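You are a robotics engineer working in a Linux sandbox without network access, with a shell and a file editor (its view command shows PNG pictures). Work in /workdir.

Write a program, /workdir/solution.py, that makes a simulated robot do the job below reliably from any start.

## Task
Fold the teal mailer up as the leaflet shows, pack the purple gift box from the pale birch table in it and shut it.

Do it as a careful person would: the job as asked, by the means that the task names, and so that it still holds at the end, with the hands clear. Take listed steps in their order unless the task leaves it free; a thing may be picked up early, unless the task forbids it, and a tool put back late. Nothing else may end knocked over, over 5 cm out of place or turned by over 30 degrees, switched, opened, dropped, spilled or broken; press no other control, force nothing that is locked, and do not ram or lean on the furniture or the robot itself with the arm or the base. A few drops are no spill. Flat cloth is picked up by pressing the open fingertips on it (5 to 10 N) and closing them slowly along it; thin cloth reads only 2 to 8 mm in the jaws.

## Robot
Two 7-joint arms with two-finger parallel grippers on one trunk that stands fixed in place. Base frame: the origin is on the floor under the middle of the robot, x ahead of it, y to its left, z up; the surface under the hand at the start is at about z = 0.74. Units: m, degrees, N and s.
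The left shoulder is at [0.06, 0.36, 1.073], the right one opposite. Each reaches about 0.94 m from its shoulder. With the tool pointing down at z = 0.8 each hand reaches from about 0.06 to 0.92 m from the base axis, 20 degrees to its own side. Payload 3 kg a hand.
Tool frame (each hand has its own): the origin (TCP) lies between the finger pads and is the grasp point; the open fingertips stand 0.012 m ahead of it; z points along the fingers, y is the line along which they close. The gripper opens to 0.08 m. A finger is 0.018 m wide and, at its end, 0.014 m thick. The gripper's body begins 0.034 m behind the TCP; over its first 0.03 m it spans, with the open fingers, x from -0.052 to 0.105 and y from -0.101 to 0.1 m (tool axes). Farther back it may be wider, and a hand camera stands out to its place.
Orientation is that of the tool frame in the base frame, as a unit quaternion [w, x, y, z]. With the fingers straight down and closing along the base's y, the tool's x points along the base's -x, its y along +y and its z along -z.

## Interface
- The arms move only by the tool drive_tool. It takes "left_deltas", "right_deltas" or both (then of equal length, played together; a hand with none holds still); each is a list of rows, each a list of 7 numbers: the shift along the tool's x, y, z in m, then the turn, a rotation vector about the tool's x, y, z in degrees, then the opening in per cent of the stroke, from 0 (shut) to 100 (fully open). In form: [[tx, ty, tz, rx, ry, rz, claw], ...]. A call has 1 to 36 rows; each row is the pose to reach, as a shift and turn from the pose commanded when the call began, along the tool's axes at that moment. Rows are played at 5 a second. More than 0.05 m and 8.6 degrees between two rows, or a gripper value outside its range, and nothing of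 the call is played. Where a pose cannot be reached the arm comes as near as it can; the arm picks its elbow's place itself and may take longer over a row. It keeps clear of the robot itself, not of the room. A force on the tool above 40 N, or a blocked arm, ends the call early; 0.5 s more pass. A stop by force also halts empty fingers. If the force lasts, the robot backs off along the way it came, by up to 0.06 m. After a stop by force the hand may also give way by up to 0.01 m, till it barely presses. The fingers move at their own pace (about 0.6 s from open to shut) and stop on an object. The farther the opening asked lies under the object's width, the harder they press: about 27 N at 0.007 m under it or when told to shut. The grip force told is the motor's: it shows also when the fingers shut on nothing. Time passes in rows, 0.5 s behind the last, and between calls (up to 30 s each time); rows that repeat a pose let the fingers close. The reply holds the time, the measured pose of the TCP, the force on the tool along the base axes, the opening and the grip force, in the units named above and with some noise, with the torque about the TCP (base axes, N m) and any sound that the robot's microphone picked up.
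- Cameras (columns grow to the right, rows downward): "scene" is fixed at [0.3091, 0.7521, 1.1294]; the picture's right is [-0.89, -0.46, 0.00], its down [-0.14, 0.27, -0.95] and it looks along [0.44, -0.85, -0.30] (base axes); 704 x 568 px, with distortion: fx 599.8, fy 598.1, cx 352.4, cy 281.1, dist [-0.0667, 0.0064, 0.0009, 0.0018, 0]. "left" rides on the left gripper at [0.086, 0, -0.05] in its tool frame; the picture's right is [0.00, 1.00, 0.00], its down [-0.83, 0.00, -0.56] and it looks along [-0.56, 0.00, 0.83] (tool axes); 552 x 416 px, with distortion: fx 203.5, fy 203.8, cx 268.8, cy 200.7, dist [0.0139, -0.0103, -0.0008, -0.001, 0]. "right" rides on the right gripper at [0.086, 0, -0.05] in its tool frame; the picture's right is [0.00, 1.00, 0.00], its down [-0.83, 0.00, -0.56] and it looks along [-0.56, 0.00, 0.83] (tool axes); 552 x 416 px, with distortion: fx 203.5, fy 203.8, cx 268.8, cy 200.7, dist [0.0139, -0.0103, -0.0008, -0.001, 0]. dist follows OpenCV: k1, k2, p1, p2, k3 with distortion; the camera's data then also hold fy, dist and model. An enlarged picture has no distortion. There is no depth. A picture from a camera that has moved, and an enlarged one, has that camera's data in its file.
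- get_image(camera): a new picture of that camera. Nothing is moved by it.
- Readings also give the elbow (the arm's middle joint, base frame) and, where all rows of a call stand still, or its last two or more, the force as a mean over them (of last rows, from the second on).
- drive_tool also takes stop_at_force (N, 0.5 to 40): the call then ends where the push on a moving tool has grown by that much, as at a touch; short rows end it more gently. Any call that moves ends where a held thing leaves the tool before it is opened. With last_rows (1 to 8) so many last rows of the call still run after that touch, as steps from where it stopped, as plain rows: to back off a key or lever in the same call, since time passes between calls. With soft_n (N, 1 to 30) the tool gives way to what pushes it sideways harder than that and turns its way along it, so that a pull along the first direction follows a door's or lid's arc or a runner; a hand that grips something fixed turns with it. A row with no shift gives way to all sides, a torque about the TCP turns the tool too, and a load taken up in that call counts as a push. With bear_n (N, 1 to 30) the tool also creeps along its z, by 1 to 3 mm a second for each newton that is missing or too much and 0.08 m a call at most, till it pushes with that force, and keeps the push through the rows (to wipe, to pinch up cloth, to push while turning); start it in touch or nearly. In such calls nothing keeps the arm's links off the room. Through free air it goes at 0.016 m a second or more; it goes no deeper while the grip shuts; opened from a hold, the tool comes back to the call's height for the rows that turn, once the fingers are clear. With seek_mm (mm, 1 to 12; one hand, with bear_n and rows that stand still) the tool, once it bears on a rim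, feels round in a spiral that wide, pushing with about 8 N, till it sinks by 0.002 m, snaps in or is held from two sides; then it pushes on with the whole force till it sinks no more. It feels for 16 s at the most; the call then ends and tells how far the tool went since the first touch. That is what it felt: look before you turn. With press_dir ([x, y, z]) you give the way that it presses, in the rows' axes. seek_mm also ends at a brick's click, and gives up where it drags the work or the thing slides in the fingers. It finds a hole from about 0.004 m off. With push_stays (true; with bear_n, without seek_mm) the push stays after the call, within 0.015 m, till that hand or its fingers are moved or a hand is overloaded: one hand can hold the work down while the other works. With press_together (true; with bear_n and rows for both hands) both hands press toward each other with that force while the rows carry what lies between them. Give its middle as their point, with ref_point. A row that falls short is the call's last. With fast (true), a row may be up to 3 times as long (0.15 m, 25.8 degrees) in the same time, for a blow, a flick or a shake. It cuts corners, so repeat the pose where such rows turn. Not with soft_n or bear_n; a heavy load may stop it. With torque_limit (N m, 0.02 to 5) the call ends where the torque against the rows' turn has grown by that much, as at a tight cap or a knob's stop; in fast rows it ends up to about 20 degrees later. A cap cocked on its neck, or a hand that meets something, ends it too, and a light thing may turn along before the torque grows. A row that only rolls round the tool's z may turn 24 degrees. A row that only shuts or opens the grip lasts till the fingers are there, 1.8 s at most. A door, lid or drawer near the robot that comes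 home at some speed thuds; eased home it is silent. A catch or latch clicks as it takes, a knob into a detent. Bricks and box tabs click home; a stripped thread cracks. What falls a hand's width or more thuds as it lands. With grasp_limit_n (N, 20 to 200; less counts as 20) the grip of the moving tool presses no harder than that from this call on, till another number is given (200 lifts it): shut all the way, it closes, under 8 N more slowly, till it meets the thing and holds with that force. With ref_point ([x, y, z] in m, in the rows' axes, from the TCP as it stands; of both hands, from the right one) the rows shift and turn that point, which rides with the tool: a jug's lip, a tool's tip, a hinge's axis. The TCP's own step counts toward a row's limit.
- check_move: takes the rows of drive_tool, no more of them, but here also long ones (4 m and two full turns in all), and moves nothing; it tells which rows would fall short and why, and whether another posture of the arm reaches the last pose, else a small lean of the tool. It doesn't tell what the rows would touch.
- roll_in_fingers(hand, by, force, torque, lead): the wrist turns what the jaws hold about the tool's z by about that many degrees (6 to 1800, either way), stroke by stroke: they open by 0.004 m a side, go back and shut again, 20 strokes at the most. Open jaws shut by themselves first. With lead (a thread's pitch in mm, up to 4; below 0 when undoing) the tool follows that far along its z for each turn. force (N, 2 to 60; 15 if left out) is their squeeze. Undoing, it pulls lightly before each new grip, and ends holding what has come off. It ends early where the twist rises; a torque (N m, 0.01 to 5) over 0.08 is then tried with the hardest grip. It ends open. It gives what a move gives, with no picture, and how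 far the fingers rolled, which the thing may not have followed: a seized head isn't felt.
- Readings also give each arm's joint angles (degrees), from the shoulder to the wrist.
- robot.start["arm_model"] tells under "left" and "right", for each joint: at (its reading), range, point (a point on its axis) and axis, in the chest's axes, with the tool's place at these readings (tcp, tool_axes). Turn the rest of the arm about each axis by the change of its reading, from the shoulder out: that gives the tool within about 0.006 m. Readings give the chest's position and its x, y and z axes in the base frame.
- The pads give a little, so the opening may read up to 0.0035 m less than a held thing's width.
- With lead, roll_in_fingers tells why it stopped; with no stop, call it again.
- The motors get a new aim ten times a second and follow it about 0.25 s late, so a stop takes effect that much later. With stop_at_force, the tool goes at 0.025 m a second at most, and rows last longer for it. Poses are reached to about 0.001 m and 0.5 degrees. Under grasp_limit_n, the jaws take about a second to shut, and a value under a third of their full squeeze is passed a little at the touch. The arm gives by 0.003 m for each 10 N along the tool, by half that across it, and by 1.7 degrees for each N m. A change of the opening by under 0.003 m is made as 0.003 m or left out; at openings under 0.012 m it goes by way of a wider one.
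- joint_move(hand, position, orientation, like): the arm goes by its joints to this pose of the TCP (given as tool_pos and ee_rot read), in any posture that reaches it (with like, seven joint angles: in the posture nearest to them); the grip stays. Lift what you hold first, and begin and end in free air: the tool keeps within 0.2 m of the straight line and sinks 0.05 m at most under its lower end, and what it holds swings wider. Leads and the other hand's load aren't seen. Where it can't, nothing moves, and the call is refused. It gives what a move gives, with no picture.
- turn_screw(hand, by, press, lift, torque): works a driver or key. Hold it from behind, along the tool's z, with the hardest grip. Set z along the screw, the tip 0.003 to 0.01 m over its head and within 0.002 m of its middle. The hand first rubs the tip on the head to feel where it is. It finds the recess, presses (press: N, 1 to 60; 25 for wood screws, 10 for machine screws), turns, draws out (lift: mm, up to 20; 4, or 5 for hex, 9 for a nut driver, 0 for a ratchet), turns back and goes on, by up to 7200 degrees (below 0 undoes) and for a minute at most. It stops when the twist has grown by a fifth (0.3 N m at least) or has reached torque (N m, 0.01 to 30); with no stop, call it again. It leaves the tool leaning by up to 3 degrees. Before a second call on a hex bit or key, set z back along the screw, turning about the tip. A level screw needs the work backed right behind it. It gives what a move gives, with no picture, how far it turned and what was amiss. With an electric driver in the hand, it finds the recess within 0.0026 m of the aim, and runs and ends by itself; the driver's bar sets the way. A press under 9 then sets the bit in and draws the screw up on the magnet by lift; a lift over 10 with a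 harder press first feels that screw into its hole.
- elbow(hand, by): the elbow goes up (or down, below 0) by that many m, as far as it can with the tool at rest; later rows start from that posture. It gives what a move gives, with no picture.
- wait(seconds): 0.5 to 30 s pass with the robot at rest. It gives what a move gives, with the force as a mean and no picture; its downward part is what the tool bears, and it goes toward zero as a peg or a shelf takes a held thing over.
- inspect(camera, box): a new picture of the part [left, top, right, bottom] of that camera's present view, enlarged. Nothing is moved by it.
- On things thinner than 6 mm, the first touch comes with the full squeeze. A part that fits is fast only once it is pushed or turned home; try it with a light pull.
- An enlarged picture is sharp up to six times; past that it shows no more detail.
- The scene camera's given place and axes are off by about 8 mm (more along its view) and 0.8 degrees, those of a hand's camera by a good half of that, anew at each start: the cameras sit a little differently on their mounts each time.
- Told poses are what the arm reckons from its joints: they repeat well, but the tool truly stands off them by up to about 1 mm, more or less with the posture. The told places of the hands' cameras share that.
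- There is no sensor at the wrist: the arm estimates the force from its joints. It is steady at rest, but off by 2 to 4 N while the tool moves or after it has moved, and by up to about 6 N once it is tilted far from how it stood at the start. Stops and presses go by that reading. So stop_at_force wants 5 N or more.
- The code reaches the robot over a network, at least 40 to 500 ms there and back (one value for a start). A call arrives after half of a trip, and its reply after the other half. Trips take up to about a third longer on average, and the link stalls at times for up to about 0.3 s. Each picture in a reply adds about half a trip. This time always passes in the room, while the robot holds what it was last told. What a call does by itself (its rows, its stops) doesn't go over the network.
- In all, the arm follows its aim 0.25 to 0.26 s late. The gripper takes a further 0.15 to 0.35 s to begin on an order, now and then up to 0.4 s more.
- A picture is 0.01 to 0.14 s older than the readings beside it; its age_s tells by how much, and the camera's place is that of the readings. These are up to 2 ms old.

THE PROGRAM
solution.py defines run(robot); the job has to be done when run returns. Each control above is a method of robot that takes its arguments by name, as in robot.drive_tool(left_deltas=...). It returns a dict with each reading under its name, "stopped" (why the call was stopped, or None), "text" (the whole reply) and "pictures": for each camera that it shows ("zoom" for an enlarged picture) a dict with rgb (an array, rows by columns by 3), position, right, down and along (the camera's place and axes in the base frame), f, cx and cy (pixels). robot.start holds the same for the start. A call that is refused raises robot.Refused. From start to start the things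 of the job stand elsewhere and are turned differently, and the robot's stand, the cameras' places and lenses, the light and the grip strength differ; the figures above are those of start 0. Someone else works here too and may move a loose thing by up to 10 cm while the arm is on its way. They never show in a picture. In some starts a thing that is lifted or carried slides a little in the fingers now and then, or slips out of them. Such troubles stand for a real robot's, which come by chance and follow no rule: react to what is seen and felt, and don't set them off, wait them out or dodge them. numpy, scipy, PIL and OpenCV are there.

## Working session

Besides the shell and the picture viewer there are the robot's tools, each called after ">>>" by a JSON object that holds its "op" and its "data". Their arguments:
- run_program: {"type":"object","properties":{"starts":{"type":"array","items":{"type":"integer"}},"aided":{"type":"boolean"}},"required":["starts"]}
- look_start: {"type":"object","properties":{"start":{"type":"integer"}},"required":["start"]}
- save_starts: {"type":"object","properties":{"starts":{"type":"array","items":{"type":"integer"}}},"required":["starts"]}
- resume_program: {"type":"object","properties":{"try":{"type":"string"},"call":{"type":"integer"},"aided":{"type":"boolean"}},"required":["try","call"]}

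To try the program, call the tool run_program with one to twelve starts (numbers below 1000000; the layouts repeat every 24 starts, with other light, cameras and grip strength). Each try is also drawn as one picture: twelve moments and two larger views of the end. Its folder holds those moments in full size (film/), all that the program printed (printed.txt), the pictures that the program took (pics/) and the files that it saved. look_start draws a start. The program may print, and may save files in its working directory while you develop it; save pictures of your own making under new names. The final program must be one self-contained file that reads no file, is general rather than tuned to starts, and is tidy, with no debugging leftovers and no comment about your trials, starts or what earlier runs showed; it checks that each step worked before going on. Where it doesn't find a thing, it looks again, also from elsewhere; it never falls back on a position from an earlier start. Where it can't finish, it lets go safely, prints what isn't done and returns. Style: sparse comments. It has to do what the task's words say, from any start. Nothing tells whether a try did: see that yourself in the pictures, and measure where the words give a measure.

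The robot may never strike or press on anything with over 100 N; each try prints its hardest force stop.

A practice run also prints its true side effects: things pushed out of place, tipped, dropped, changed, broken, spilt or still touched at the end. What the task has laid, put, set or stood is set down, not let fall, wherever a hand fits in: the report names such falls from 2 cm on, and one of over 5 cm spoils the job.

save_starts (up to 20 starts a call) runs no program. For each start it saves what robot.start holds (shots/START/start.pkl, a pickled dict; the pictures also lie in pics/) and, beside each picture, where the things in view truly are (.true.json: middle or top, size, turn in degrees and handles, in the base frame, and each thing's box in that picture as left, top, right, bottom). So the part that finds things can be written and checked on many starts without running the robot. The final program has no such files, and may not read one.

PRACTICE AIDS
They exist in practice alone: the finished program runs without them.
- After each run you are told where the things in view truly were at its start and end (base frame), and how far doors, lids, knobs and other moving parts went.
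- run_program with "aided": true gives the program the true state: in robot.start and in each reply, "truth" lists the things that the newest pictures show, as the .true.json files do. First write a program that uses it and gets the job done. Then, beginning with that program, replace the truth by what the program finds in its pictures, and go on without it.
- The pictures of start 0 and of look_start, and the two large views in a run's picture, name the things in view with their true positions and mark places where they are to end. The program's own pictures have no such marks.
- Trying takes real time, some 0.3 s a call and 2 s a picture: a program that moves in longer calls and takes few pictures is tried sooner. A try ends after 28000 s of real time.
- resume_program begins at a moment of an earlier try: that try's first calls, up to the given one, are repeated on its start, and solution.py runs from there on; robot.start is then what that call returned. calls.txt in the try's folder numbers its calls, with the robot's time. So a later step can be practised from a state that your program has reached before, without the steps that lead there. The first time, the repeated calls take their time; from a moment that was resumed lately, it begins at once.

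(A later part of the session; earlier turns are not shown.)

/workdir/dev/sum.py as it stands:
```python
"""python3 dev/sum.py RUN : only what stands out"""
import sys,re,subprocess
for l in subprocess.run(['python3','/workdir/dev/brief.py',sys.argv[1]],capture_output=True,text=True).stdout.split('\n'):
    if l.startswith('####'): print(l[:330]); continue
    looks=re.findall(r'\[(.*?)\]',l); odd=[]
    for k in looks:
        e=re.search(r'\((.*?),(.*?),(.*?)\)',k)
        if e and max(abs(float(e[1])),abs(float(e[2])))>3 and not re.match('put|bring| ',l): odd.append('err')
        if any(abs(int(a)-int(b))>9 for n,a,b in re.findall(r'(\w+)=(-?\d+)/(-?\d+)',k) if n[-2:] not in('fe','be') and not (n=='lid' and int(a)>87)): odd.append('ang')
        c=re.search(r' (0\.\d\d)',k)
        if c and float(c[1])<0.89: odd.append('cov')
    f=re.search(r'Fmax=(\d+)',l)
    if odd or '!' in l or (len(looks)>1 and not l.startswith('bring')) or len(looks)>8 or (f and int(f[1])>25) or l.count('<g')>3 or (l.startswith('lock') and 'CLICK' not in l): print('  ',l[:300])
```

>>> {"op": "run_program", "data": {"starts": [24,31,38,40,41,42], "aided": true}}

```text
start 24: the program ran to its end; ended at 793 s after 313 calls; force stops 0; side effects: none; picture: runs/094_start24/film.png
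truly, at the start (base frame, m): teal mailer middle [0.604, 0.042, 0.741], turned -89.0 degrees; gift box middle [0.67, -0.192, 0.75], turned -89.0 degrees; teal mailer inside top [0.608, 0.042, 0.742], turned -89.0 degrees; gift box middle [0.69, -0.28, 0.75], turned 3.0 degrees; teal mailer left inner wall middle [0.602, 0.198, 0.741], turned to 0.0 degrees (shut 90.0, open 0.0); teal mailer left wall top middle [0.602, 0.174, 0.741], turned to 0.0 degrees (shut 90.0, open 0.0); teal mailer left front ear middle [0.531, 0.146, 0.741], turned to -0.0 degrees (shut 90.0, open 0.0); teal mailer right inner wall middle [0.605, -0.114, 0.741], turned to 0.0 degrees (shut 90.0, open 0.0); teal mailer left outer wall middle [0.603, 0.15, 0.741], turned to -0.0 degrees (shut 90.0, open 0.0); teal mailer right wall top middle [0.605, -0.091, 0.741], turned to 0.0 degrees (shut 90.0, open 0.0); teal mailer right outer wall middle [0.605, -0.066, 0.741], turned to -0.0 degrees (shut 90.0, open 0.0); teal mailer right back ear middle [0.676, -0.063, 0.741], turned to 0.0 degrees (shut 90.0, open 0.0); teal mailer right front ear middle [0.533, -0.064, 0.741], turned to -0.0 degrees (shut 90.0, open 0.0); teal mailer left back ear middle [0.674, 0.147, 0.741], turned to 0.0 degrees (shut 90.0, open 0.0); gift box middle [0.69, 0.4, 0.75], turned 5.0 degrees; teal mailer front wall middle [0.531, 0.041, 0.741], turned to 0.0 degrees (shut 90.0, open 0.0)
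truly, at the end (base frame, m): teal mailer middle [0.576, -0.014, 0.741], turned -87.0 degrees; gift box middle [0.576, -0.014, 0.752], turned -87.0 degrees; teal mailer inside top [0.58, -0.013, 0.742], turned -87.0 degrees; teal mailer right wall top middle [0.581, -0.097, 0.785], turned to 87.0 degrees (shut 90.0, open 0.0); teal mailer left wall top middle [0.571, 0.07, 0.785], turned to 89.2 degrees (shut 90.0, open 0.0); teal mailer right outer wall middle [0.581, -0.1, 0.763], turned to 89.4 degrees (shut 90.0, open 0.0); teal mailer right lid wing middle [0.579, -0.09, 0.767], turned to 94.3 degrees (shut 90.0, open 0.0); teal mailer right inner wall middle [0.581, -0.094, 0.764], turned to 92.0 degrees (shut 90.0, open 0.0); teal mailer left outer wall middle [0.571, 0.072, 0.763], turned to 89.4 degrees (shut 90.0, open 0.0); teal mailer left inner wall middle [0.571, 0.067, 0.764], turned to 89.9 degrees (shut 90.0, open 0.0); teal mailer left lid wing middle [0.57, 0.06, 0.768], turned to 103.4 degrees (shut 90.0, open 0.0); gift box middle [0.69, -0.28, 0.75], turned 3.0 degrees; teal mailer lid middle [0.576, -0.014, 0.783], turned to 91.3 degrees (shut 90.0, open 0.0); teal mailer front wall middle [0.525, -0.017, 0.763], turned to 89.4 degrees (shut 90.0, open 0.0); teal mailer tuck flap middle [0.527, -0.017, 0.762], turned to 88.1 degrees (shut 90.0, open 0.0); gift box middle [0.69, 0.4, 0.75], turned 5.0 degrees
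truly, parts that move: teal mailer left inner wall turns from 90 (shut) to 0 (open) degrees: 0 at the start, 0 to 102.1 on the way, 89.9 at the end; teal mailer left wall top turns from 90 (shut) to 0 (open) degrees: 0 at the start, -0.2 to 97.2 on the way, 89.2 at the end; teal mailer left front ear turns from 90 (shut) to 0 (open) degrees: -0 at the start, -7.7 to 144 on the way, 89.4 at the end; teal mailer right inner wall turns from 90 (shut) to 0 (open) degrees: 0 at the start, 0 to 105.6 on the way, 92 at the end; teal mailer left outer wall turns from 90 (shut) to 0 (open) degrees: -0 at the start, -0 to 90.5 on the way, 89.4 at the end; teal mailer right wall top turns from 90 (shut) to 0 (open) degrees: 0 at the start, -0.2 to 87.2 on the way, 87 at the end; teal mailer right outer wall turns from 90 (shut) to 0 (open) degrees: -0 at the start, -0 to 90.6 on the way, 89.4 at the end; teal mailer right back ear turns from 90 (shut) to 0 (open) degrees: 0 at the start, 0 to 142.7 on the way, 89.4 at the end
Done 313 792.7

start 31: the program ran to its end; ended at 821 s after 312 calls; force stops 0; side effects: none; picture: runs/094_start31/film.png
truly, at the start (base frame, m): teal mailer middle [0.675, 0.104, 0.741], turned -57.0 degrees; gift box middle [0.599, -0.23, 0.75], turned -176.0 degrees; teal mailer inside top [0.678, 0.106, 0.742], turned -57.0 degrees; teal mailer left inner wall middle [0.589, 0.234, 0.741], turned to 0.0 degrees (shut 90.0, open 0.0); teal mailer left wall top middle [0.602, 0.214, 0.741], turned to 0.0 degrees (shut 90.0, open 0.0); teal mailer left outer wall middle [0.616, 0.194, 0.741], turned to -0.0 degrees (shut 90.0, open 0.0); teal mailer left front ear middle [0.558, 0.152, 0.741], turned to -0.0 degrees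 (shut 90.0, open 0.0); teal mailer left back ear middle [0.677, 0.231, 0.741], turned to 0.0 degrees (shut 90.0, open 0.0); gift box middle [0.74, 0.35, 0.75], turned 5.0 degrees; teal mailer left lid wing middle [0.747, 0.263, 0.741], turned to 0.0 degrees (shut 90.0, open 0.0); teal mailer front wall middle [0.614, 0.064, 0.741], turned to 0.0 degrees (shut 90.0, open 0.0); teal mailer right front ear middle [0.673, -0.023, 0.741], turned to -0.0 degrees (shut 90.0, open 0.0); teal mailer back wall middle [0.736, 0.144, 0.741], turned to -0.0 degrees (shut 90.0, open 0.0); gift box middle [0.74, -0.33, 0.75], turned 3.0 degrees; teal mailer lid middle [0.796, 0.183, 0.741], turned to -0.0 degrees (shut 90.0, open 0.0); teal mailer right wall top middle [0.747, -0.007, 0.741], turned to 0.0 degrees (shut 90.0, open 0.0)
truly, at the end (base frame, m): teal mailer middle [0.628, -0.014, 0.741], turned -85.0 degrees; gift box middle [0.628, -0.015, 0.752], turned -86.0 degrees; teal mailer inside top [0.632, -0.014, 0.742], turned -85.0 degrees; teal mailer right wall top middle [0.635, -0.097, 0.785], turned to 88.4 degrees (shut 90.0, open 0.0); teal mailer left wall top middle [0.621, 0.07, 0.785], turned to 89.2 degrees (shut 90.0, open 0.0); teal mailer right outer wall middle [0.635, -0.1, 0.763], turned to 89.4 degrees (shut 90.0, open 0.0); teal mailer right lid wing middle [0.633, -0.09, 0.767], turned to 94.4 degrees (shut 90.0, open 0.0); teal mailer right inner wall middle [0.635, -0.094, 0.764], turned to 90.6 degrees (shut 90.0, open 0.0); teal mailer left outer wall middle [0.62, 0.072, 0.763], turned to 89.4 degrees (shut 90.0, open 0.0); teal mailer left inner wall middle [0.621, 0.067, 0.764], turned to 89.9 degrees (shut 90.0, open 0.0); teal mailer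 left lid wing middle [0.62, 0.06, 0.768], turned to 103.3 degrees (shut 90.0, open 0.0); gift box middle [0.74, -0.33, 0.75], turned 3.0 degrees; gift box middle [0.74, 0.35, 0.75], turned 5.0 degrees; teal mailer lid middle [0.628, -0.014, 0.783], turned to 91.4 degrees (shut 90.0, open 0.0); teal mailer front wall middle [0.577, -0.018, 0.763], turned to 89.4 degrees (shut 90.0, open 0.0); teal mailer tuck flap middle [0.579, -0.018, 0.762], turned to 87.9 degrees (shut 90.0, open 0.0)
truly, parts that move: teal mailer left inner wall turns from 90 (shut) to 0 (open) degrees: 0 at the start, 0 to 107.9 on the way, 89.9 at the end; teal mailer left wall top turns from 90 (shut) to 0 (open) degrees: 0 at the start, -0.2 to 100.3 on the way, 89.2 at the end; teal mailer left outer wall turns from 90 (shut) to 0 (open) degrees: -0 at the start, -0 to 90.6 on the way, 89.4 at the end; teal mailer left front ear turns from 90 (shut) to 0 (open) degrees: -0 at the start, -9.7 to 140.3 on the way, 89.4 at the end; teal mailer left back ear turns from 90 (shut) to 0 (open) degrees: 0 at the start, 0 to 143.9 on the way, 89.4 at the end; teal mailer left lid wing turns from 90 (shut) to 0 (open) degrees: 0 at the start, -10.2 to 172 on the way, 103.3 at the end; teal mailer front wall turns from 90 (shut) to 0 (open) degrees: 0 at the start, 0 to 142.1 on the way, 89.4 at the end; teal mailer right front ear turns from 90 (shut) to 0 (open) degrees: -0 at the start, -9.7 to 142.8 on the way, 89.4 at the end
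Done 312 820.9

start 38: the program ran to its end; ended at 690 s after 290 calls; force stops 0; side effects: none; picture: runs/094_start38/film.png
truly, at the start (base frame, m): teal mailer middle [0.682, 0.134, 0.741], turned 4.0 degrees; gift box middle [0.723, -0.081, 0.75], turned -123.0 degrees; teal mailer inside top [0.682, 0.138, 0.742], turned 4.0 degrees; teal mailer left lid wing middle [0.58, 0.275, 0.741], turned to 0.0 degrees (shut 90.0, open 0.0); gift box middle [0.74, -0.23, 0.75], turned 3.0 degrees; teal mailer left back ear middle [0.573, 0.198, 0.741], turned to 0.0 degrees (shut 90.0, open 0.0); teal mailer tuck flap middle [0.669, 0.347, 0.741], turned to -0.0 degrees (shut 90.0, open 0.0); teal mailer lid middle [0.673, 0.279, 0.741], turned to -0.0 degrees (shut 90.0, open 0.0); teal mailer left inner wall middle [0.527, 0.124, 0.741], turned to -0.0 degrees (shut 90.0, open 0.0); teal mailer left wall top middle [0.55, 0.125, 0.741], turned to -0.0 degrees (shut 90.0, open 0.0); teal mailer left outer wall middle [0.575, 0.127, 0.741], turned to -0.0 degrees (shut 90.0, open 0.0); teal mailer back wall middle [0.677, 0.207, 0.741], turned to -0.0 degrees (shut 90.0, open 0.0); teal mailer front wall middle [0.687, 0.061, 0.741], turned to 0.0 degrees (shut 90.0, open 0.0); teal mailer left front ear middle [0.582, 0.056, 0.741], turned to -0.0 degrees (shut 90.0, open 0.0); gift box middle [0.74, 0.45, 0.75], turned 5.0 degrees; teal mailer right front ear middle [0.792, 0.07, 0.741], turned to -0.0 degrees (shut 90.0, open 0.0)
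truly, at the end (base frame, m): teal mailer middle [0.627, -0.017, 0.741], turned -86.0 degrees; gift box middle [0.627, -0.017, 0.752], turned -86.0 degrees; teal mailer inside top [0.631, -0.017, 0.742], turned -86.0 degrees; teal mailer right wall top middle [0.633, -0.101, 0.785], turned to 90.2 degrees (shut 90.0, open 0.0); teal mailer left wall top middle [0.621, 0.067, 0.785], turned to 89.0 degrees (shut 90.0, open 0.0); teal mailer right outer wall middle [0.633, -0.103, 0.763], turned to 89.4 degrees (shut 90.0, open 0.0); teal mailer right lid wing middle [0.631, -0.094, 0.767], turned to 91.8 degrees (shut 90.0, open 0.0); teal mailer right inner wall middle [0.633, -0.098, 0.764], turned to 88.8 degrees (shut 90.0, open 0.0); teal mailer left outer wall middle [0.621, 0.069, 0.763], turned to 89.4 degrees (shut 90.0, open 0.0); gift box middle [0.74, -0.23, 0.75], turned 3.0 degrees; teal mailer left inner wall middle [0.621, 0.064, 0.764], turned to 90.1 degrees (shut 90.0, open 0.0); teal mailer left lid wing middle [0.62, 0.057, 0.768], turned to 103.4 degrees (shut 90.0, open 0.0); teal mailer lid middle [0.627, -0.017, 0.783], turned to 91.5 degrees (shut 90.0, open 0.0); teal mailer front wall middle [0.576, -0.021, 0.763], turned to 89.4 degrees (shut 90.0, open 0.0); teal mailer tuck flap middle [0.578, -0.021, 0.762], turned to 87.9 degrees (shut 90.0, open 0.0); teal mailer back wall middle [0.677, -0.013, 0.763], turned to 90.9 degrees (shut 90.0, open 0.0)
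truly, parts that move: teal mailer left lid wing turns from 90 (shut) to 0 (open) degrees: 0 at the start, -12.2 to 172 on the way, 103.4 at the end; teal mailer left back ear turns from 90 (shut) to 0 (open) degrees: 0 at the start, 0 to 142.9 on the way, 89.4 at the end; teal mailer tuck flap turns from 90 (shut) to 0 (open) degrees: -0 at the start, -0 to 127.1 on the way, 87.9 at the end; teal mailer lid turns from 90 (shut) to 0 (open) degrees: -0 at the start, -79.2 to 91.5 on the way, 91.5 at the end; teal mailer left inner wall turns from 90 (shut) to 0 (open) degrees: -0 at the start, -0 to 103.8 on the way, 90.1 at the end; teal mailer left wall top turns from 90 (shut) to 0 (open) degrees: -0 at the start, -0.2 to 99.4 on the way, 89 at the end; teal mailer left outer wall turns from 90 (shut) to 0 (open) degrees: -0 at the start, -0.1 to 90.5 on the way, 89.4 at the end; teal mailer back wall turns from 90 (shut) to 0 (open) degrees: -0 at the start, -0 to 136.3 on the way, 90.9 at the end
Done 290 690.4

start 40: the program ran to its end; ended at 722 s after 299 calls; force stops 0; side effects: none; picture: runs/094_start40/film.png
truly, at the start (base frame, m): teal mailer middle [0.648, 0.067, 0.741], turned -47.0 degrees; gift box middle [0.767, -0.185, 0.75], turned -88.0 degrees; teal mailer inside top [0.651, 0.07, 0.742], turned -47.0 degrees; gift box middle [0.74, -0.28, 0.75], turned 3.0 degrees; teal mailer left back ear middle [0.629, 0.193, 0.741], turned to 0.0 degrees (shut 90.0, open 0.0); teal mailer left outer wall middle [0.575, 0.147, 0.741], turned to -0.0 degrees (shut 90.0, open 0.0); teal mailer left wall top middle [0.558, 0.165, 0.741], turned to 0.0 degrees (shut 90.0, open 0.0); teal mailer left inner wall middle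 [0.542, 0.182, 0.741], turned to 0.0 degrees (shut 90.0, open 0.0); teal mailer left lid wing middle [0.693, 0.236, 0.741], turned to 0.0 degrees (shut 90.0, open 0.0); teal mailer back wall middle [0.702, 0.117, 0.741], turned to -0.0 degrees (shut 90.0, open 0.0); teal mailer lid middle [0.755, 0.165, 0.741], turned to -0.0 degrees (shut 90.0, open 0.0); teal mailer left front ear middle [0.524, 0.096, 0.741], turned to -0.0 degrees (shut 90.0, open 0.0); teal mailer right front ear middle [0.666, -0.058, 0.741], turned to -0.0 degrees (shut 90.0, open 0.0); teal mailer front wall middle [0.594, 0.018, 0.741], turned to 0.0 degrees (shut 90.0, open 0.0); teal mailer tuck flap middle [0.805, 0.212, 0.741], turned to -0.0 degrees (shut 90.0, open 0.0); teal mailer right inner wall middle [0.753, -0.048, 0.741], turned to 0.0 degrees (shut 90.0, open 0.0)
truly, at the end (base frame, m): teal mailer middle [0.625, -0.016, 0.741], turned -86.0 degrees; gift box middle [0.624, -0.017, 0.752], turned -86.0 degrees; teal mailer inside top [0.629, -0.016, 0.742], turned -86.0 degrees; teal mailer right wall top middle [0.63, -0.1, 0.785], turned to 87.9 degrees (shut 90.0, open 0.0); teal mailer left wall top middle [0.619, 0.067, 0.785], turned to 94.4 degrees (shut 90.0, open 0.0); teal mailer right outer wall middle [0.631, -0.102, 0.763], turned to 89.4 degrees (shut 90.0, open 0.0); teal mailer right lid wing middle [0.629, -0.092, 0.767], turned to 94.6 degrees (shut 90.0, open 0.0); teal mailer right inner wall middle [0.63, -0.097, 0.764], turned to 91.2 degrees (shut 90.0, open 0.0); teal mailer left outer wall middle [0.619, 0.07, 0.763], turned to 89.4 degrees (shut 90.0, open 0.0); teal mailer left inner wall middle [0.619, 0.065, 0.763], turned to 84.6 degrees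 (shut 90.0, open 0.0); teal mailer left lid wing middle [0.618, 0.057, 0.768], turned to 103.3 degrees (shut 90.0, open 0.0); gift box middle [0.74, -0.28, 0.75], turned 3.0 degrees; teal mailer lid middle [0.625, -0.016, 0.783], turned to 91.4 degrees (shut 90.0, open 0.0); teal mailer front wall middle [0.574, -0.02, 0.763], turned to 89.4 degrees (shut 90.0, open 0.0); teal mailer tuck flap middle [0.576, -0.02, 0.762], turned to 87.9 degrees (shut 90.0, open 0.0); gift box middle [0.74, 0.4, 0.75], turned 5.0 degrees
truly, parts that move: teal mailer left back ear turns from 90 (shut) to 0 (open) degrees: 0 at the start, 0 to 141.9 on the way, 89.4 at the end; teal mailer left outer wall turns from 90 (shut) to 0 (open) degrees: -0 at the start, -0 to 90.6 on the way, 89.4 at the end; teal mailer left wall top turns from 90 (shut) to 0 (open) degrees: 0 at the start, -0.2 to 99.5 on the way, 94.4 at the end; teal mailer left inner wall turns from 90 (shut) to 0 (open) degrees: 0 at the start, 0 to 107.3 on the way, 84.6 at the end; teal mailer left lid wing turns from 90 (shut) to 0 (open) degrees: 0 at the start, -11.7 to 172 on the way, 103.3 at the end; teal mailer back wall turns from 90 (shut) to 0 (open) degrees: -0 at the start, -0 to 136 on the way, 90.9 at the end; teal mailer lid turns from 90 (shut) to 0 (open) degrees: -0 at the start, -78.9 to 91.5 on the way, 91.4 at the end; teal mailer left front ear turns from 90 (shut) to 0 (open) degrees: -0 at the start, -8.5 to 143.4 on the way, 89.4 at the end
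Done 299 722.2

start 41: the program ran to its end; ended at 776 s after 332 calls; force stops 0; side effects: none; picture: runs/094_start41/film.png
truly, at the start (base frame, m): teal mailer middle [0.65, 0.157, 0.741], turned -63.0 degrees; gift box middle [0.627, -0.122, 0.75], turned 35.0 degrees; teal mailer inside top [0.654, 0.159, 0.742], turned -63.0 degrees; teal mailer left inner wall middle [0.578, 0.296, 0.741], turned to 0.0 degrees (shut 90.0, open 0.0); teal mailer left wall top middle [0.589, 0.275, 0.741], turned to 0.0 degrees (shut 90.0, open 0.0); teal mailer left outer wall middle [0.6, 0.253, 0.741], turned to -0.0 degrees (shut 90.0, open 0.0); teal mailer left front ear middle [0.538, 0.217, 0.741], turned to -0.0 degrees (shut 90.0, open 0.0); teal mailer left back ear middle [0.665, 0.283, 0.741], turned to 0.0 degrees (shut 90.0, open 0.0); gift box middle [0.69, -0.28, 0.75], turned 3.0 degrees; teal mailer right front ear middle [0.635, 0.031, 0.741], turned to -0.0 degrees (shut 90.0, open 0.0); teal mailer front wall middle [0.586, 0.124, 0.741], turned to 0.0 degrees (shut 90.0, open 0.0); gift box middle [0.69, 0.4, 0.75], turned 5.0 degrees; teal mailer back wall middle [0.715, 0.191, 0.741], turned to -0.0 degrees (shut 90.0, open 0.0); teal mailer left lid wing middle [0.738, 0.308, 0.741], turned to 0.0 degrees (shut 90.0, open 0.0); teal mailer right inner wall middle [0.722, 0.019, 0.741], turned to 0.0 degrees (shut 90.0, open 0.0); teal mailer right wall top middle [0.711, 0.04, 0.741], turned to 0.0 degrees (shut 90.0, open 0.0)
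truly, at the end (base frame, m): teal mailer middle [0.576, -0.018, 0.741], turned -85.0 degrees; gift box middle [0.577, -0.02, 0.752], turned 94.0 degrees; teal mailer inside top [0.58, -0.018, 0.742], turned -85.0 degrees; teal mailer right wall top middle [0.584, -0.102, 0.785], turned to 86.8 degrees (shut 90.0, open 0.0); teal mailer left wall top middle [0.569, 0.065, 0.785], turned to 89.0 degrees (shut 90.0, open 0.0); teal mailer right outer wall middle [0.584, -0.104, 0.763], turned to 89.4 degrees (shut 90.0, open 0.0); teal mailer right lid wing middle [0.582, -0.094, 0.767], turned to 94.5 degrees (shut 90.0, open 0.0); teal mailer right inner wall middle [0.583, -0.099, 0.764], turned to 92.2 degrees (shut 90.0, open 0.0); teal mailer left outer wall middle [0.569, 0.067, 0.763], turned to 89.4 degrees (shut 90.0, open 0.0); gift box middle [0.69, -0.28, 0.75], turned 3.0 degrees; teal mailer left inner wall middle [0.569, 0.062, 0.764], turned to 90.1 degrees (shut 90.0, open 0.0); teal mailer left lid wing middle [0.568, 0.055, 0.768], turned to 103.2 degrees (shut 90.0, open 0.0); teal mailer lid middle [0.577, -0.018, 0.783], turned to 91.3 degrees (shut 90.0, open 0.0); teal mailer front wall middle [0.525, -0.023, 0.763], turned to 89.4 degrees (shut 90.0, open 0.0); teal mailer tuck flap middle [0.527, -0.023, 0.762], turned to 88.0 degrees (shut 90.0, open 0.0); gift box middle [0.69, 0.4, 0.75], turned 5.0 degrees
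truly, parts that move: teal mailer left inner wall turns from 90 (shut) to 0 (open) degrees: 0 at the start, 0 to 105.5 on the way, 90.1 at the end; teal mailer left wall top turns from 90 (shut) to 0 (open) degrees: 0 at the start, -0.2 to 100 on the way, 89 at the end; teal mailer left outer wall turns from 90 (shut) to 0 (open) degrees: -0 at the start, -0 to 90.6 on the way, 89.4 at the end; teal mailer left front ear turns from 90 (shut) to 0 (open) degrees: -0 at the start, -9.5 to 141.2 on the way, 89.4 at the end; teal mailer left back ear turns from 90 (shut) to 0 (open) degrees: 0 at the start, 0 to 143.1 on the way, 89.4 at the end; teal mailer right front ear turns from 90 (shut) to 0 (open) degrees: -0 at the start, -9.5 to 141.7 on the way, 89.4 at the end; teal mailer front wall turns from 90 (shut) to 0 (open) degrees: 0 at the start, 0 to 142 on the way, 89.4 at the end; teal mailer back wall turns from 90 (shut) to 0 (open) degrees: -0 at the start, -0.1 to 136 on the way, 91 at the end
Setback while trying to put the gift box aside: stopped in row 6 (right hand): the held thing left the tool; the commanded pose is now the measured one
Done 332 776.2

start 42: the program ran to its end; ended at 755 s after 324 calls; force stops 0; side effects: none; picture: runs/094_start42/film.png
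truly, at the start (base frame, m): teal mailer middle [0.673, 0.277, 0.741], turned -119.0 degrees; gift box middle [0.692, -0.066, 0.75], turned -36.0 degrees; teal mailer inside top [0.677, 0.275, 0.742], turned -119.0 degrees; teal mailer right front ear middle [0.56, 0.22, 0.741], turned to -0.0 degrees (shut 90.0, open 0.0); teal mailer front wall middle [0.61, 0.312, 0.741], turned to 0.0 degrees (shut 90.0, open 0.0); teal mailer right outer wall middle [0.62, 0.183, 0.741], turned to -0.0 degrees (shut 90.0, open 0.0); teal mailer right wall top middle [0.609, 0.162, 0.741], turned to 0.0 degrees (shut 90.0, open 0.0); teal mailer right inner wall middle [0.597, 0.141, 0.741], turned to 0.0 degrees (shut 90.0, open 0.0); teal mailer left front ear middle [0.662, 0.404, 0.741], turned to -0.0 degrees (shut 90.0, open 0.0); teal mailer right back ear middle [0.684, 0.15, 0.741], turned to 0.0 degrees (shut 90.0, open 0.0); teal mailer left outer wall middle [0.726, 0.371, 0.741], turned to -0.0 degrees (shut 90.0, open 0.0)
truly, at the end (base frame, m): teal mailer middle [0.582, -0.015, 0.741], turned -85.0 degrees; gift box middle [0.582, -0.018, 0.752], turned -86.0 degrees; teal mailer inside top [0.586, -0.014, 0.742], turned -85.0 degrees; teal mailer right wall top middle [0.589, -0.098, 0.785], turned to 88.7 degrees (shut 90.0, open 0.0); teal mailer left wall top middle [0.575, 0.069, 0.785], turned to 89.3 degrees (shut 90.0, open 0.0); teal mailer right outer wall middle [0.589, -0.1, 0.763], turned to 89.4 degrees (shut 90.0, open 0.0); teal mailer right lid wing middle [0.587, -0.091, 0.767], turned to 94.1 degrees (shut 90.0, open 0.0); teal mailer right inner wall middle [0.589, -0.095, 0.764], turned to 90.4 degrees (shut 90.0, open 0.0); teal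 mailer left outer wall middle [0.575, 0.071, 0.763], turned to 89.4 degrees (shut 90.0, open 0.0); teal mailer left inner wall middle [0.575, 0.066, 0.764], turned to 89.8 degrees (shut 90.0, open 0.0); teal mailer left lid wing middle [0.574, 0.059, 0.768], turned to 103.3 degrees (shut 90.0, open 0.0); gift box middle [0.69, -0.18, 0.75], turned 3.0 degrees; teal mailer lid middle [0.582, -0.015, 0.783], turned to 91.2 degrees (shut 90.0, open 0.0); teal mailer front wall middle [0.531, -0.019, 0.763], turned to 89.4 degrees (shut 90.0, open 0.0); teal mailer tuck flap middle [0.533, -0.019, 0.762], turned to 88.2 degrees (shut 90.0, open 0.0); teal mailer back wall middle [0.633, -0.01, 0.763], turned to 91.1 degrees (shut 90.0, open 0.0)
truly, parts that move: teal mailer right front ear turns from 90 (shut) to 0 (open) degrees: -0 at the start, -12.1 to 142.6 on the way, 89.4 at the end; teal mailer front wall turns from 90 (shut) to 0 (open) degrees: 0 at the start, 0 to 143.3 on the way, 89.4 at the end; teal mailer right outer wall turns from 90 (shut) to 0 (open) degrees: -0 at the start, -0 to 90.5 on the way, 89.4 at the end; teal mailer right wall top turns from 90 (shut) to 0 (open) degrees: 0 at the start, -0.2 to 96.1 on the way, 88.7 at the end; teal mailer right inner wall turns from 90 (shut) to 0 (open) degrees: 0 at the start, 0 to 100.3 on the way, 90.4 at the end; teal mailer left front ear turns from 90 (shut) to 0 (open) degrees: -0 at the start, -12.1 to 141.5 on the way, 89.4 at the end; teal mailer right back ear turns from 90 (shut) to 0 (open) degrees: 0 at the start, 0 to 145.4 on the way, 89.4 at the end; teal mailer left outer wall turns from 90 (shut) to 0 (open) degrees: -0 at the start, -0 to 90.6 on the way, 89.4 at the end
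Done 324 755.2
```

```bash
cd /workdir; python3 dev/sum.py 094; for s in 24 31 38 40 41 42; do echo == $s; grep -A14 "== move the mailer" runs/094_start$s/log.txt | grep -c "n=2 l"; grep -c "== move the mailer" runs/094_start$s/log.txt; done; grep -A14 "== move the mailer" runs/094_start24/log.txt | cut -c1-170 | head -64
```

```text
#### 094_start24 Done 313 792.7
#### 094_start31 Done 312 820.9
#### 094_start38 Done 290 690.4
#### 094_start40 Done 299 722.2
#### 094_start41 Setback while trying to put the gift box aside: stopped in row 6 (right hand): the held thing left the tool; the commanded pose is now the measured one | Done 332 776.2
   put the gift box aside @5: <g03 -4,0,-1> <g04 -4,1,-1> [05 0.95 (5.8,0.5,0.9) ] <g06 1,7,0> <g07 -4,-0,-0> <g08 -4,-0,-1> <g09 -1,-3,-0> [10 0.95 (5.4,0.4,0.9) ]
#### 094_start42 Done 324 755.2
== 24
4
4
== 31
4
4
== 38
4
4
== 40
4
4
== 41
4
4
== 42
4
4
== move the mailer (call 99, t=218.8) STATE {'front': 86.83053, 'back': 74.40336, 'lid': -17.11445, 'x': 0.50529, 'y': -0.00206, 'yaw': 360.17424, 'left camera 0': -0.003
#100 t=223.9 drive n=17 l p=[ 0.5354 -0.0543  0.7792] F=[-0.8, -0.5, 0.3] w=0.0363 g=0.1 q=[ -9  63  57 103 -65  55  77] 
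#101 t=226.2 drive n=6 l p=[ 0.5355 -0.0542  0.7795] F=[-1.0, -0.5, 0.7] w=0.0018 g=28.0 q=[ -9  63  57 103 -65  55  77] 
#102 t=230.6 drive n=18 l p=[ 0.4874 -0.0297  0.7793] F=[-0.5, -0.6, 0.7] w=0.0018 g=28.3 q=[-19  65  64 114 -75  58  -5] 
#103 t=233.1 drive n=6 l p=[ 0.4866 -0.0303  0.7792] F=[-0.3, -0.9, -0.6] w=0.0356 g=0.0 q=[-19  65  64 114 -75  58  -5] 
#104 t=234.3 drive n=2 l p=[ 0.4868 -0.0303  0.7753] F=[-0.3, -0.3, 0.0] w=0.0356 g=0.2 q=[-18  66  64 114 -76  58  -5] 
#105 t=238.8 drive n=15 l p=[0.5196 0.2492 1.0402] F=[0.5, 0.2, 1.1] w=0.0799 g=0.0 q=[-89  66 107 141 -59  62  -8] r p=[ 0.5197 -0.2499  1.0398] F=[-0.7, -0.5, -0.2] w=0
   look obs16 0.96 true=(0.538,-0.002,-90.0) err=(-0.1,0.4,-0.1)
== fold the left ears (call 107, t=238.8) STATE {'front': 86.83053, 'back': 74.40336, 'lid': -23.45872, 'x': 0.53795, 'y': -0.00164, 'yaw': 269.91248, 'left camera 0': -0
#108 t=243.3 drive n=14 r p=[ 0.5378 -0.1446  0.7603] F=[-0.4, -0.7, -0.3] w=0.0495 g=0.1 q=[-52  76  68 125 -87  54 -21] 
#109 t=245.0 drive n=5 r p=[ 0.538  -0.1455  0.7543] F=[-0.8, -1.3, 7.9] w=0.0497 g=0.5 q=[-51  76  67 125 -87  54 -21] 
#110 t=248.0 drive n=11 l p=[0.461  0.1666 0.8396] F=[0.5, -1.2, 1.0] w=0.0 g=21.9 q=[-72  69  75 146 -86  43 -10] 
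#111 t=250.3 drive n=4 l p=[0.4605 0.1279 0.7687] F=[1.4, -0.3, 0.9] w=0.0 g=22.0 q=[-59  74  64 139 -98  40  -2] 
#112 t=256.4 drive n=27 l p=[0.5152 0.0717 0.7623] F=[0.2, -1.0, -0.2] w=0.0 g=21.6 q=[-39  83  72 112 -67  69 -92] 
#113 t=264.2 wait n=0 l p=[0.5146 0.0722 0.763 ] F=[-0.3, -0.7, 0.0] w=0.0 g=22.0 q=[-40  83  72 112 -67  69 -92] r p=[ 0.5385 -0.1451  0.7543] F=[-0.7, -0.2, 8.0] w=0.04
--
== move the mailer (call 137, t=342.3) STATE {'front': 86.83053, 'back': 74.40336, 'lid': -24.59301, 'left front ear': 84.0, 'left back ear': 84.0, 'right front ear': 84.
#138 t=347.9 drive n=17 l p=[ 0.4865 -0.0312  0.779 ] F=[-0.6, -0.3, 0.9] w=0.0359 g=0.1 q=[-20  68  66 113 -77  61  -4] 
#139 t=350.2 drive n=6 l p=[ 0.4866 -0.0312  0.7793] F=[-0.8, -0.1, 1.2] w=0.0015 g=28.4 q=[-20  68  66 113 -77  61  -4] 
#140 t=351.9 drive n=5 l p=[ 0.4541 -0.0239  0.7794] F=[0.3, 0.2, 0.7] w=0.0015 g=28.5 q=[-22  67  67 119 -80  60  -7] 
#141 t=354.5 drive n=6 l p=[ 0.454  -0.024   0.7793] F=[0.3, 0.1, 0.5] w=0.0356 g=0.1 q=[-22  67  67 119 -80  60  -7] 
#142 t=355.6 drive n=2 l p=[ 0.4533 -0.023   0.7752] F=[-0.2, -0.2, 0.4] w=0.0356 g=0.0 q=[-22  68  67 119 -80  60  -7] 
#143 t=360.2 drive n=15 l p=[0.5198 0.249  1.0398] F=[0.1, 0.4, 0.8] w=0.0794 g=0.1 q=[-88  71 107 140 -63  66  -6] r p=[ 0.5196 -0.2498  1.0399] F=[-0.6, 0.3, -0.6] w=0.
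   look obs19 0.96 true=(0.508,0.0,-97.0) err=(-0.5,-0.3,-0.2) lfe=84/84 lbe=84/84 rfe=84/84 rbe=84/84
== raise the right side (call 145, t=360.2) STATE {'front': 86.83053, 'back': 74.40336, 'lid': -28.21712, 'left front ear': 84.0, 'left back ear': 84.0, 'right front ear'
#146 t=366.2 drive n=18 l p=[0.5108 0.0392 0.7591] F=[0.4, -0.1, 1.1] w=0.0172 g=0.1 q=[-23  58  57 118 -72  48  72] 
#147 t=368.0 drive n=5 l p=[0.5108 0.0396 0.7537] F=[-1.7, 2.0, 10.3] w=0.0172 g=0.0 q=[-22  59  56 118 -72  48  72] 
#148 t=371.7 drive n=15 r p=[ 0.4362 -0.2035  0.7274] F=[-1.7, -0.3, 0.4] w=0.0 g=18.3 q=[ -78   84   50  142 -111   22  -12] 
#149 t=379.5 drive n=35 r p=[ 0.436  -0.2066  0.7851] F=[-1.5, 0.4, 1.4] w=0.0 g=18.7 q=[ -80   75   56  148 -103   20  -12] 
#150 t=383.2 drive n=15 l p=[0.519  0.2501 1.0403] F=[0.9, -1.3, 0.0] w=0.0801 g=0.0 q=[-89  69 107 141 -62  64  -7] r p=[ 0.5196 -0.2499  1.0397] F=[-1.0, -0.4, 0.0] w=0
   look obs20 0.96 true=(0.508,-0.001,-97.0) err=(-0.1,0.2,-0.2) lfe=84/84 lbe=84/84 rfe=84/84 rbe=84/84 ro=40/42
--
== move the mailer (call 172, t=435.4) STATE {'front': 89.0, 'back': 89.0, 'lid': -27.97455, 'left front ear': 84.0, 'left back ear': 84.0, 'right front ear': 89.0, 'righ
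#173 t=439.9 drive n=17 l p=[ 0.4554 -0.0234  0.779 ] F=[-0.5, -0.6, 1.2] w=0.0363 g=0.0 q=[-22  68  67 119 -79  60 -10] 
#174 t=442.3 drive n=6 l p=[ 0.4554 -0.0235  0.7792] F=[-0.3, -0.7, 1.3] w=0.0018 g=27.7 q=[-22  68  67 119 -79  60 -10] 
#175 t=444.0 drive n=5 l p=[ 0.4614 -0.0361  0.7791] F=[0.4, -0.3, 1.0] w=0.0018 g=28.5 q=[-20  68  67 117 -79  60   6] 
#176 t=446.4 drive n=6 l p=[ 0.4615 -0.0359  0.7791] F=[0.5, -0.4, 1.2] w=0.0356 g=0.1 q=[-20  68  67 117 -78  60   6] 
#177 t=447.5 drive n=2 l p=[ 0.4614 -0.036   0.7748] F=[0.5, -0.6, 1.0] w=0.0356 g=0.1 q=[-20  68  66 116 -79  60   6] 
#178 t=451.4 drive n=15 l p=[0.5187 0.2503 1.04  ] F=[1.3, -0.6, -0.1] w=0.0799 g=0.1 q=[-88  72 107 140 -63  66  -6] r p=[ 0.5194 -0.2495  1.0396] F=[0.1, -0.5, -1.2] w=
   look obs22 0.95 true=(0.509,0.0,-83.0) err=(-0.2,-0.0,0.1) lid=-25/-27 lfe=84/84 lbe=84/84 rfe=89/89 rbe=89/89 ro=89/90 rt=87/89 ri=92/89
== raise the left side (call 182, t=451.4) STATE {'front': 89.0, 'back': 89.0, 'lid': -26.65673, 'left front ear': 84.0, 'left back ear': 84.0, 'right front ear': 89.0, '
#183 t=457.4 drive n=18 r p=[ 0.5113 -0.0397  0.7589] F=[-0.2, -0.2, 1.0] w=0.0178 g=0.0 q=[-24  59  57 118 -72  50  72] 
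#184 t=459.2 drive n=5 r p=[ 0.5113 -0.0402  0.7532] F=[-3.0, -2.0, 8.3] w=0.0178 g=0.1 q=[-23  60  57 118 -73  49  72] 
#185 t=462.9 drive n=15 l p=[0.438  0.2032 0.7282] F=[0.8, 0.0, 1.6] w=0.0 g=22.5 q=[ -79   85   50  142 -111   23  -13] 
#186 t=470.8 drive n=35 l p=[0.4374 0.2061 0.7856] F=[1.2, -2.1, 1.8] w=0.0 g=21.2 q=[ -78   73   55  148 -102   17  -11] 
#187 t=474.7 drive n=15 l p=[0.5189 0.2499 1.0404] F=[-0.2, -0.1, 0.6] w=0.0794 g=0.1 q=[-93  57 108 142 -51  54 -13] r p=[ 0.519  -0.2499  1.0405] F=[-1.0, 0.4, 0.0] w=0
   look obs23 0.96 true=(0.509,0.0,-83.0) err=(0.2,0.8,0.1) lid=-25/-27 lbe=84/84 lo=40/42 rfe=89/89 rbe=89/89 ro=89/90 rt=87/89 ri=92/89
--
== move the mailer (call 208, t=523.2) STATE {'front': 89.0, 'back': 89.0, 'lid': -24.13669, 'left front ear': 89.0, 'left back ear': 89.0, 'left outer': 87.91708, 'left 
#209 t=527.8 drive n=17 l p=[ 0.4613 -0.0339  0.779 ] F=[-0.5, -0.6, 0.5] w=0.0363 g=0.0 q=[-19  66  66 117 -77  59   5] 
#210 t=530.2 drive n=6 l p=[ 0.4614 -0.0337  0.779 ] F=[-0.5, -0.7, 0.8] w=0.0015 g=28.3 q=[-19  66  66 117 -77  59   5] 
#211 t=532.3 drive n=7 l p=[ 0.5272 -0.0299  0.7792] F=[-0.1, -0.3, 0.2] w=0.0015 g=28.1 q=[-18  69  65 107 -76  62 -10] 
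#212 t=534.7 drive n=6 l p=[ 0.5272 -0.0298  0.7792] F=[-0.1, -0.2, 0.4] w=0.0356 g=0.2 q=[-18  69  65 107 -76  61 -10] 
#213 t=535.8 drive n=2 l p=[ 0.5273 -0.0299  0.7749] F=[0.1, -0.7, 0.5] w=0.0356 g=0.1 q=[-18  70  65 107 -76  61 -10] 
#214 t=539.7 drive n=15 l p=[0.5185 0.2501 1.0399] F=[1.7, -0.5, 1.3] w=0.0794 g=0.0 q=[-89  68 107 141 -61  63  -7] r p=[ 0.5193 -0.2495  1.0403] F=[-1.5, -0.1, -0.4] w=
   look obs25 0.95 true=(0.578,-0.001,-90.0) err=(1.0,0.3,-0.4) lfe=89/89 lbe=89/89 lo=89/88 lt=89/89 li=90/89 rfe=89/89 rbe=89/89 ro=89/90 rt=87/89 ri=92/89
== bend the wings (call 218, t=539.7) STATE {'front': 89.0, 'back': 89.0, 'lid': -23.97698, 'left front ear': 89.0, 'left back ear': 89.0, 'left outer': 87.91708, 'left t
#219 t=548.4 drive n=31 l p=[0.658  0.1465 0.8406] F=[1.5, -1.7, 1.0] w=0.0396 g=0.0 q=[-50  77  63 104  16  46  88] r p=[ 0.6558 -0.1492  0.8406] F=[-3.1, -1.3, 4.8] w=0
#220 t=551.8 drive n=9 l p=[0.6571 0.1046 0.8406] F=[0.8, -1.5, 2.8] w=0.002 g=27.9 q=[-46  79  64 104  16  42  89] r p=[ 0.6562 -0.107   0.8406] F=[-2.7, -1.4, 4.5] w=0.
#221 t=559.3 drive n=25 l p=[0.6575 0.1466 0.8413] F=[1.4, -1.6, 0.6] w=0.0398 g=0.0 q=[-51  80  65 105  12  45  91] r p=[ 0.6556 -0.1489  0.8411] F=[-3.4, -1.2, 4.1] w=0
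#222 t=565.6 drive n=28 l p=[0.5191 0.2493 1.0399] F=[1.5, 0.1, 1.1] w=0.0799 g=0.0 q=[-88  71 107 140 -63  66  -6] r p=[ 0.5192 -0.2502  1.0395] F=[0.1, 0.2, 0.8] w=0.07
#223 t=569.7 joint n=0 r p=[ 0.5188 -0.2503  1.0405] F=[-1.6, 0.4, -2.0] w=0.0799 g=0.0 q=[-88  71 107 140 -63  66  -6] 
#226 t=572.8 drive n=8 l p=[0.459  0.0199 1.0204] F=[0.3, 1.1, 0.5] w=0.0799 g=0.1 q=[-54  32 102 134 -60  55  84] 
```

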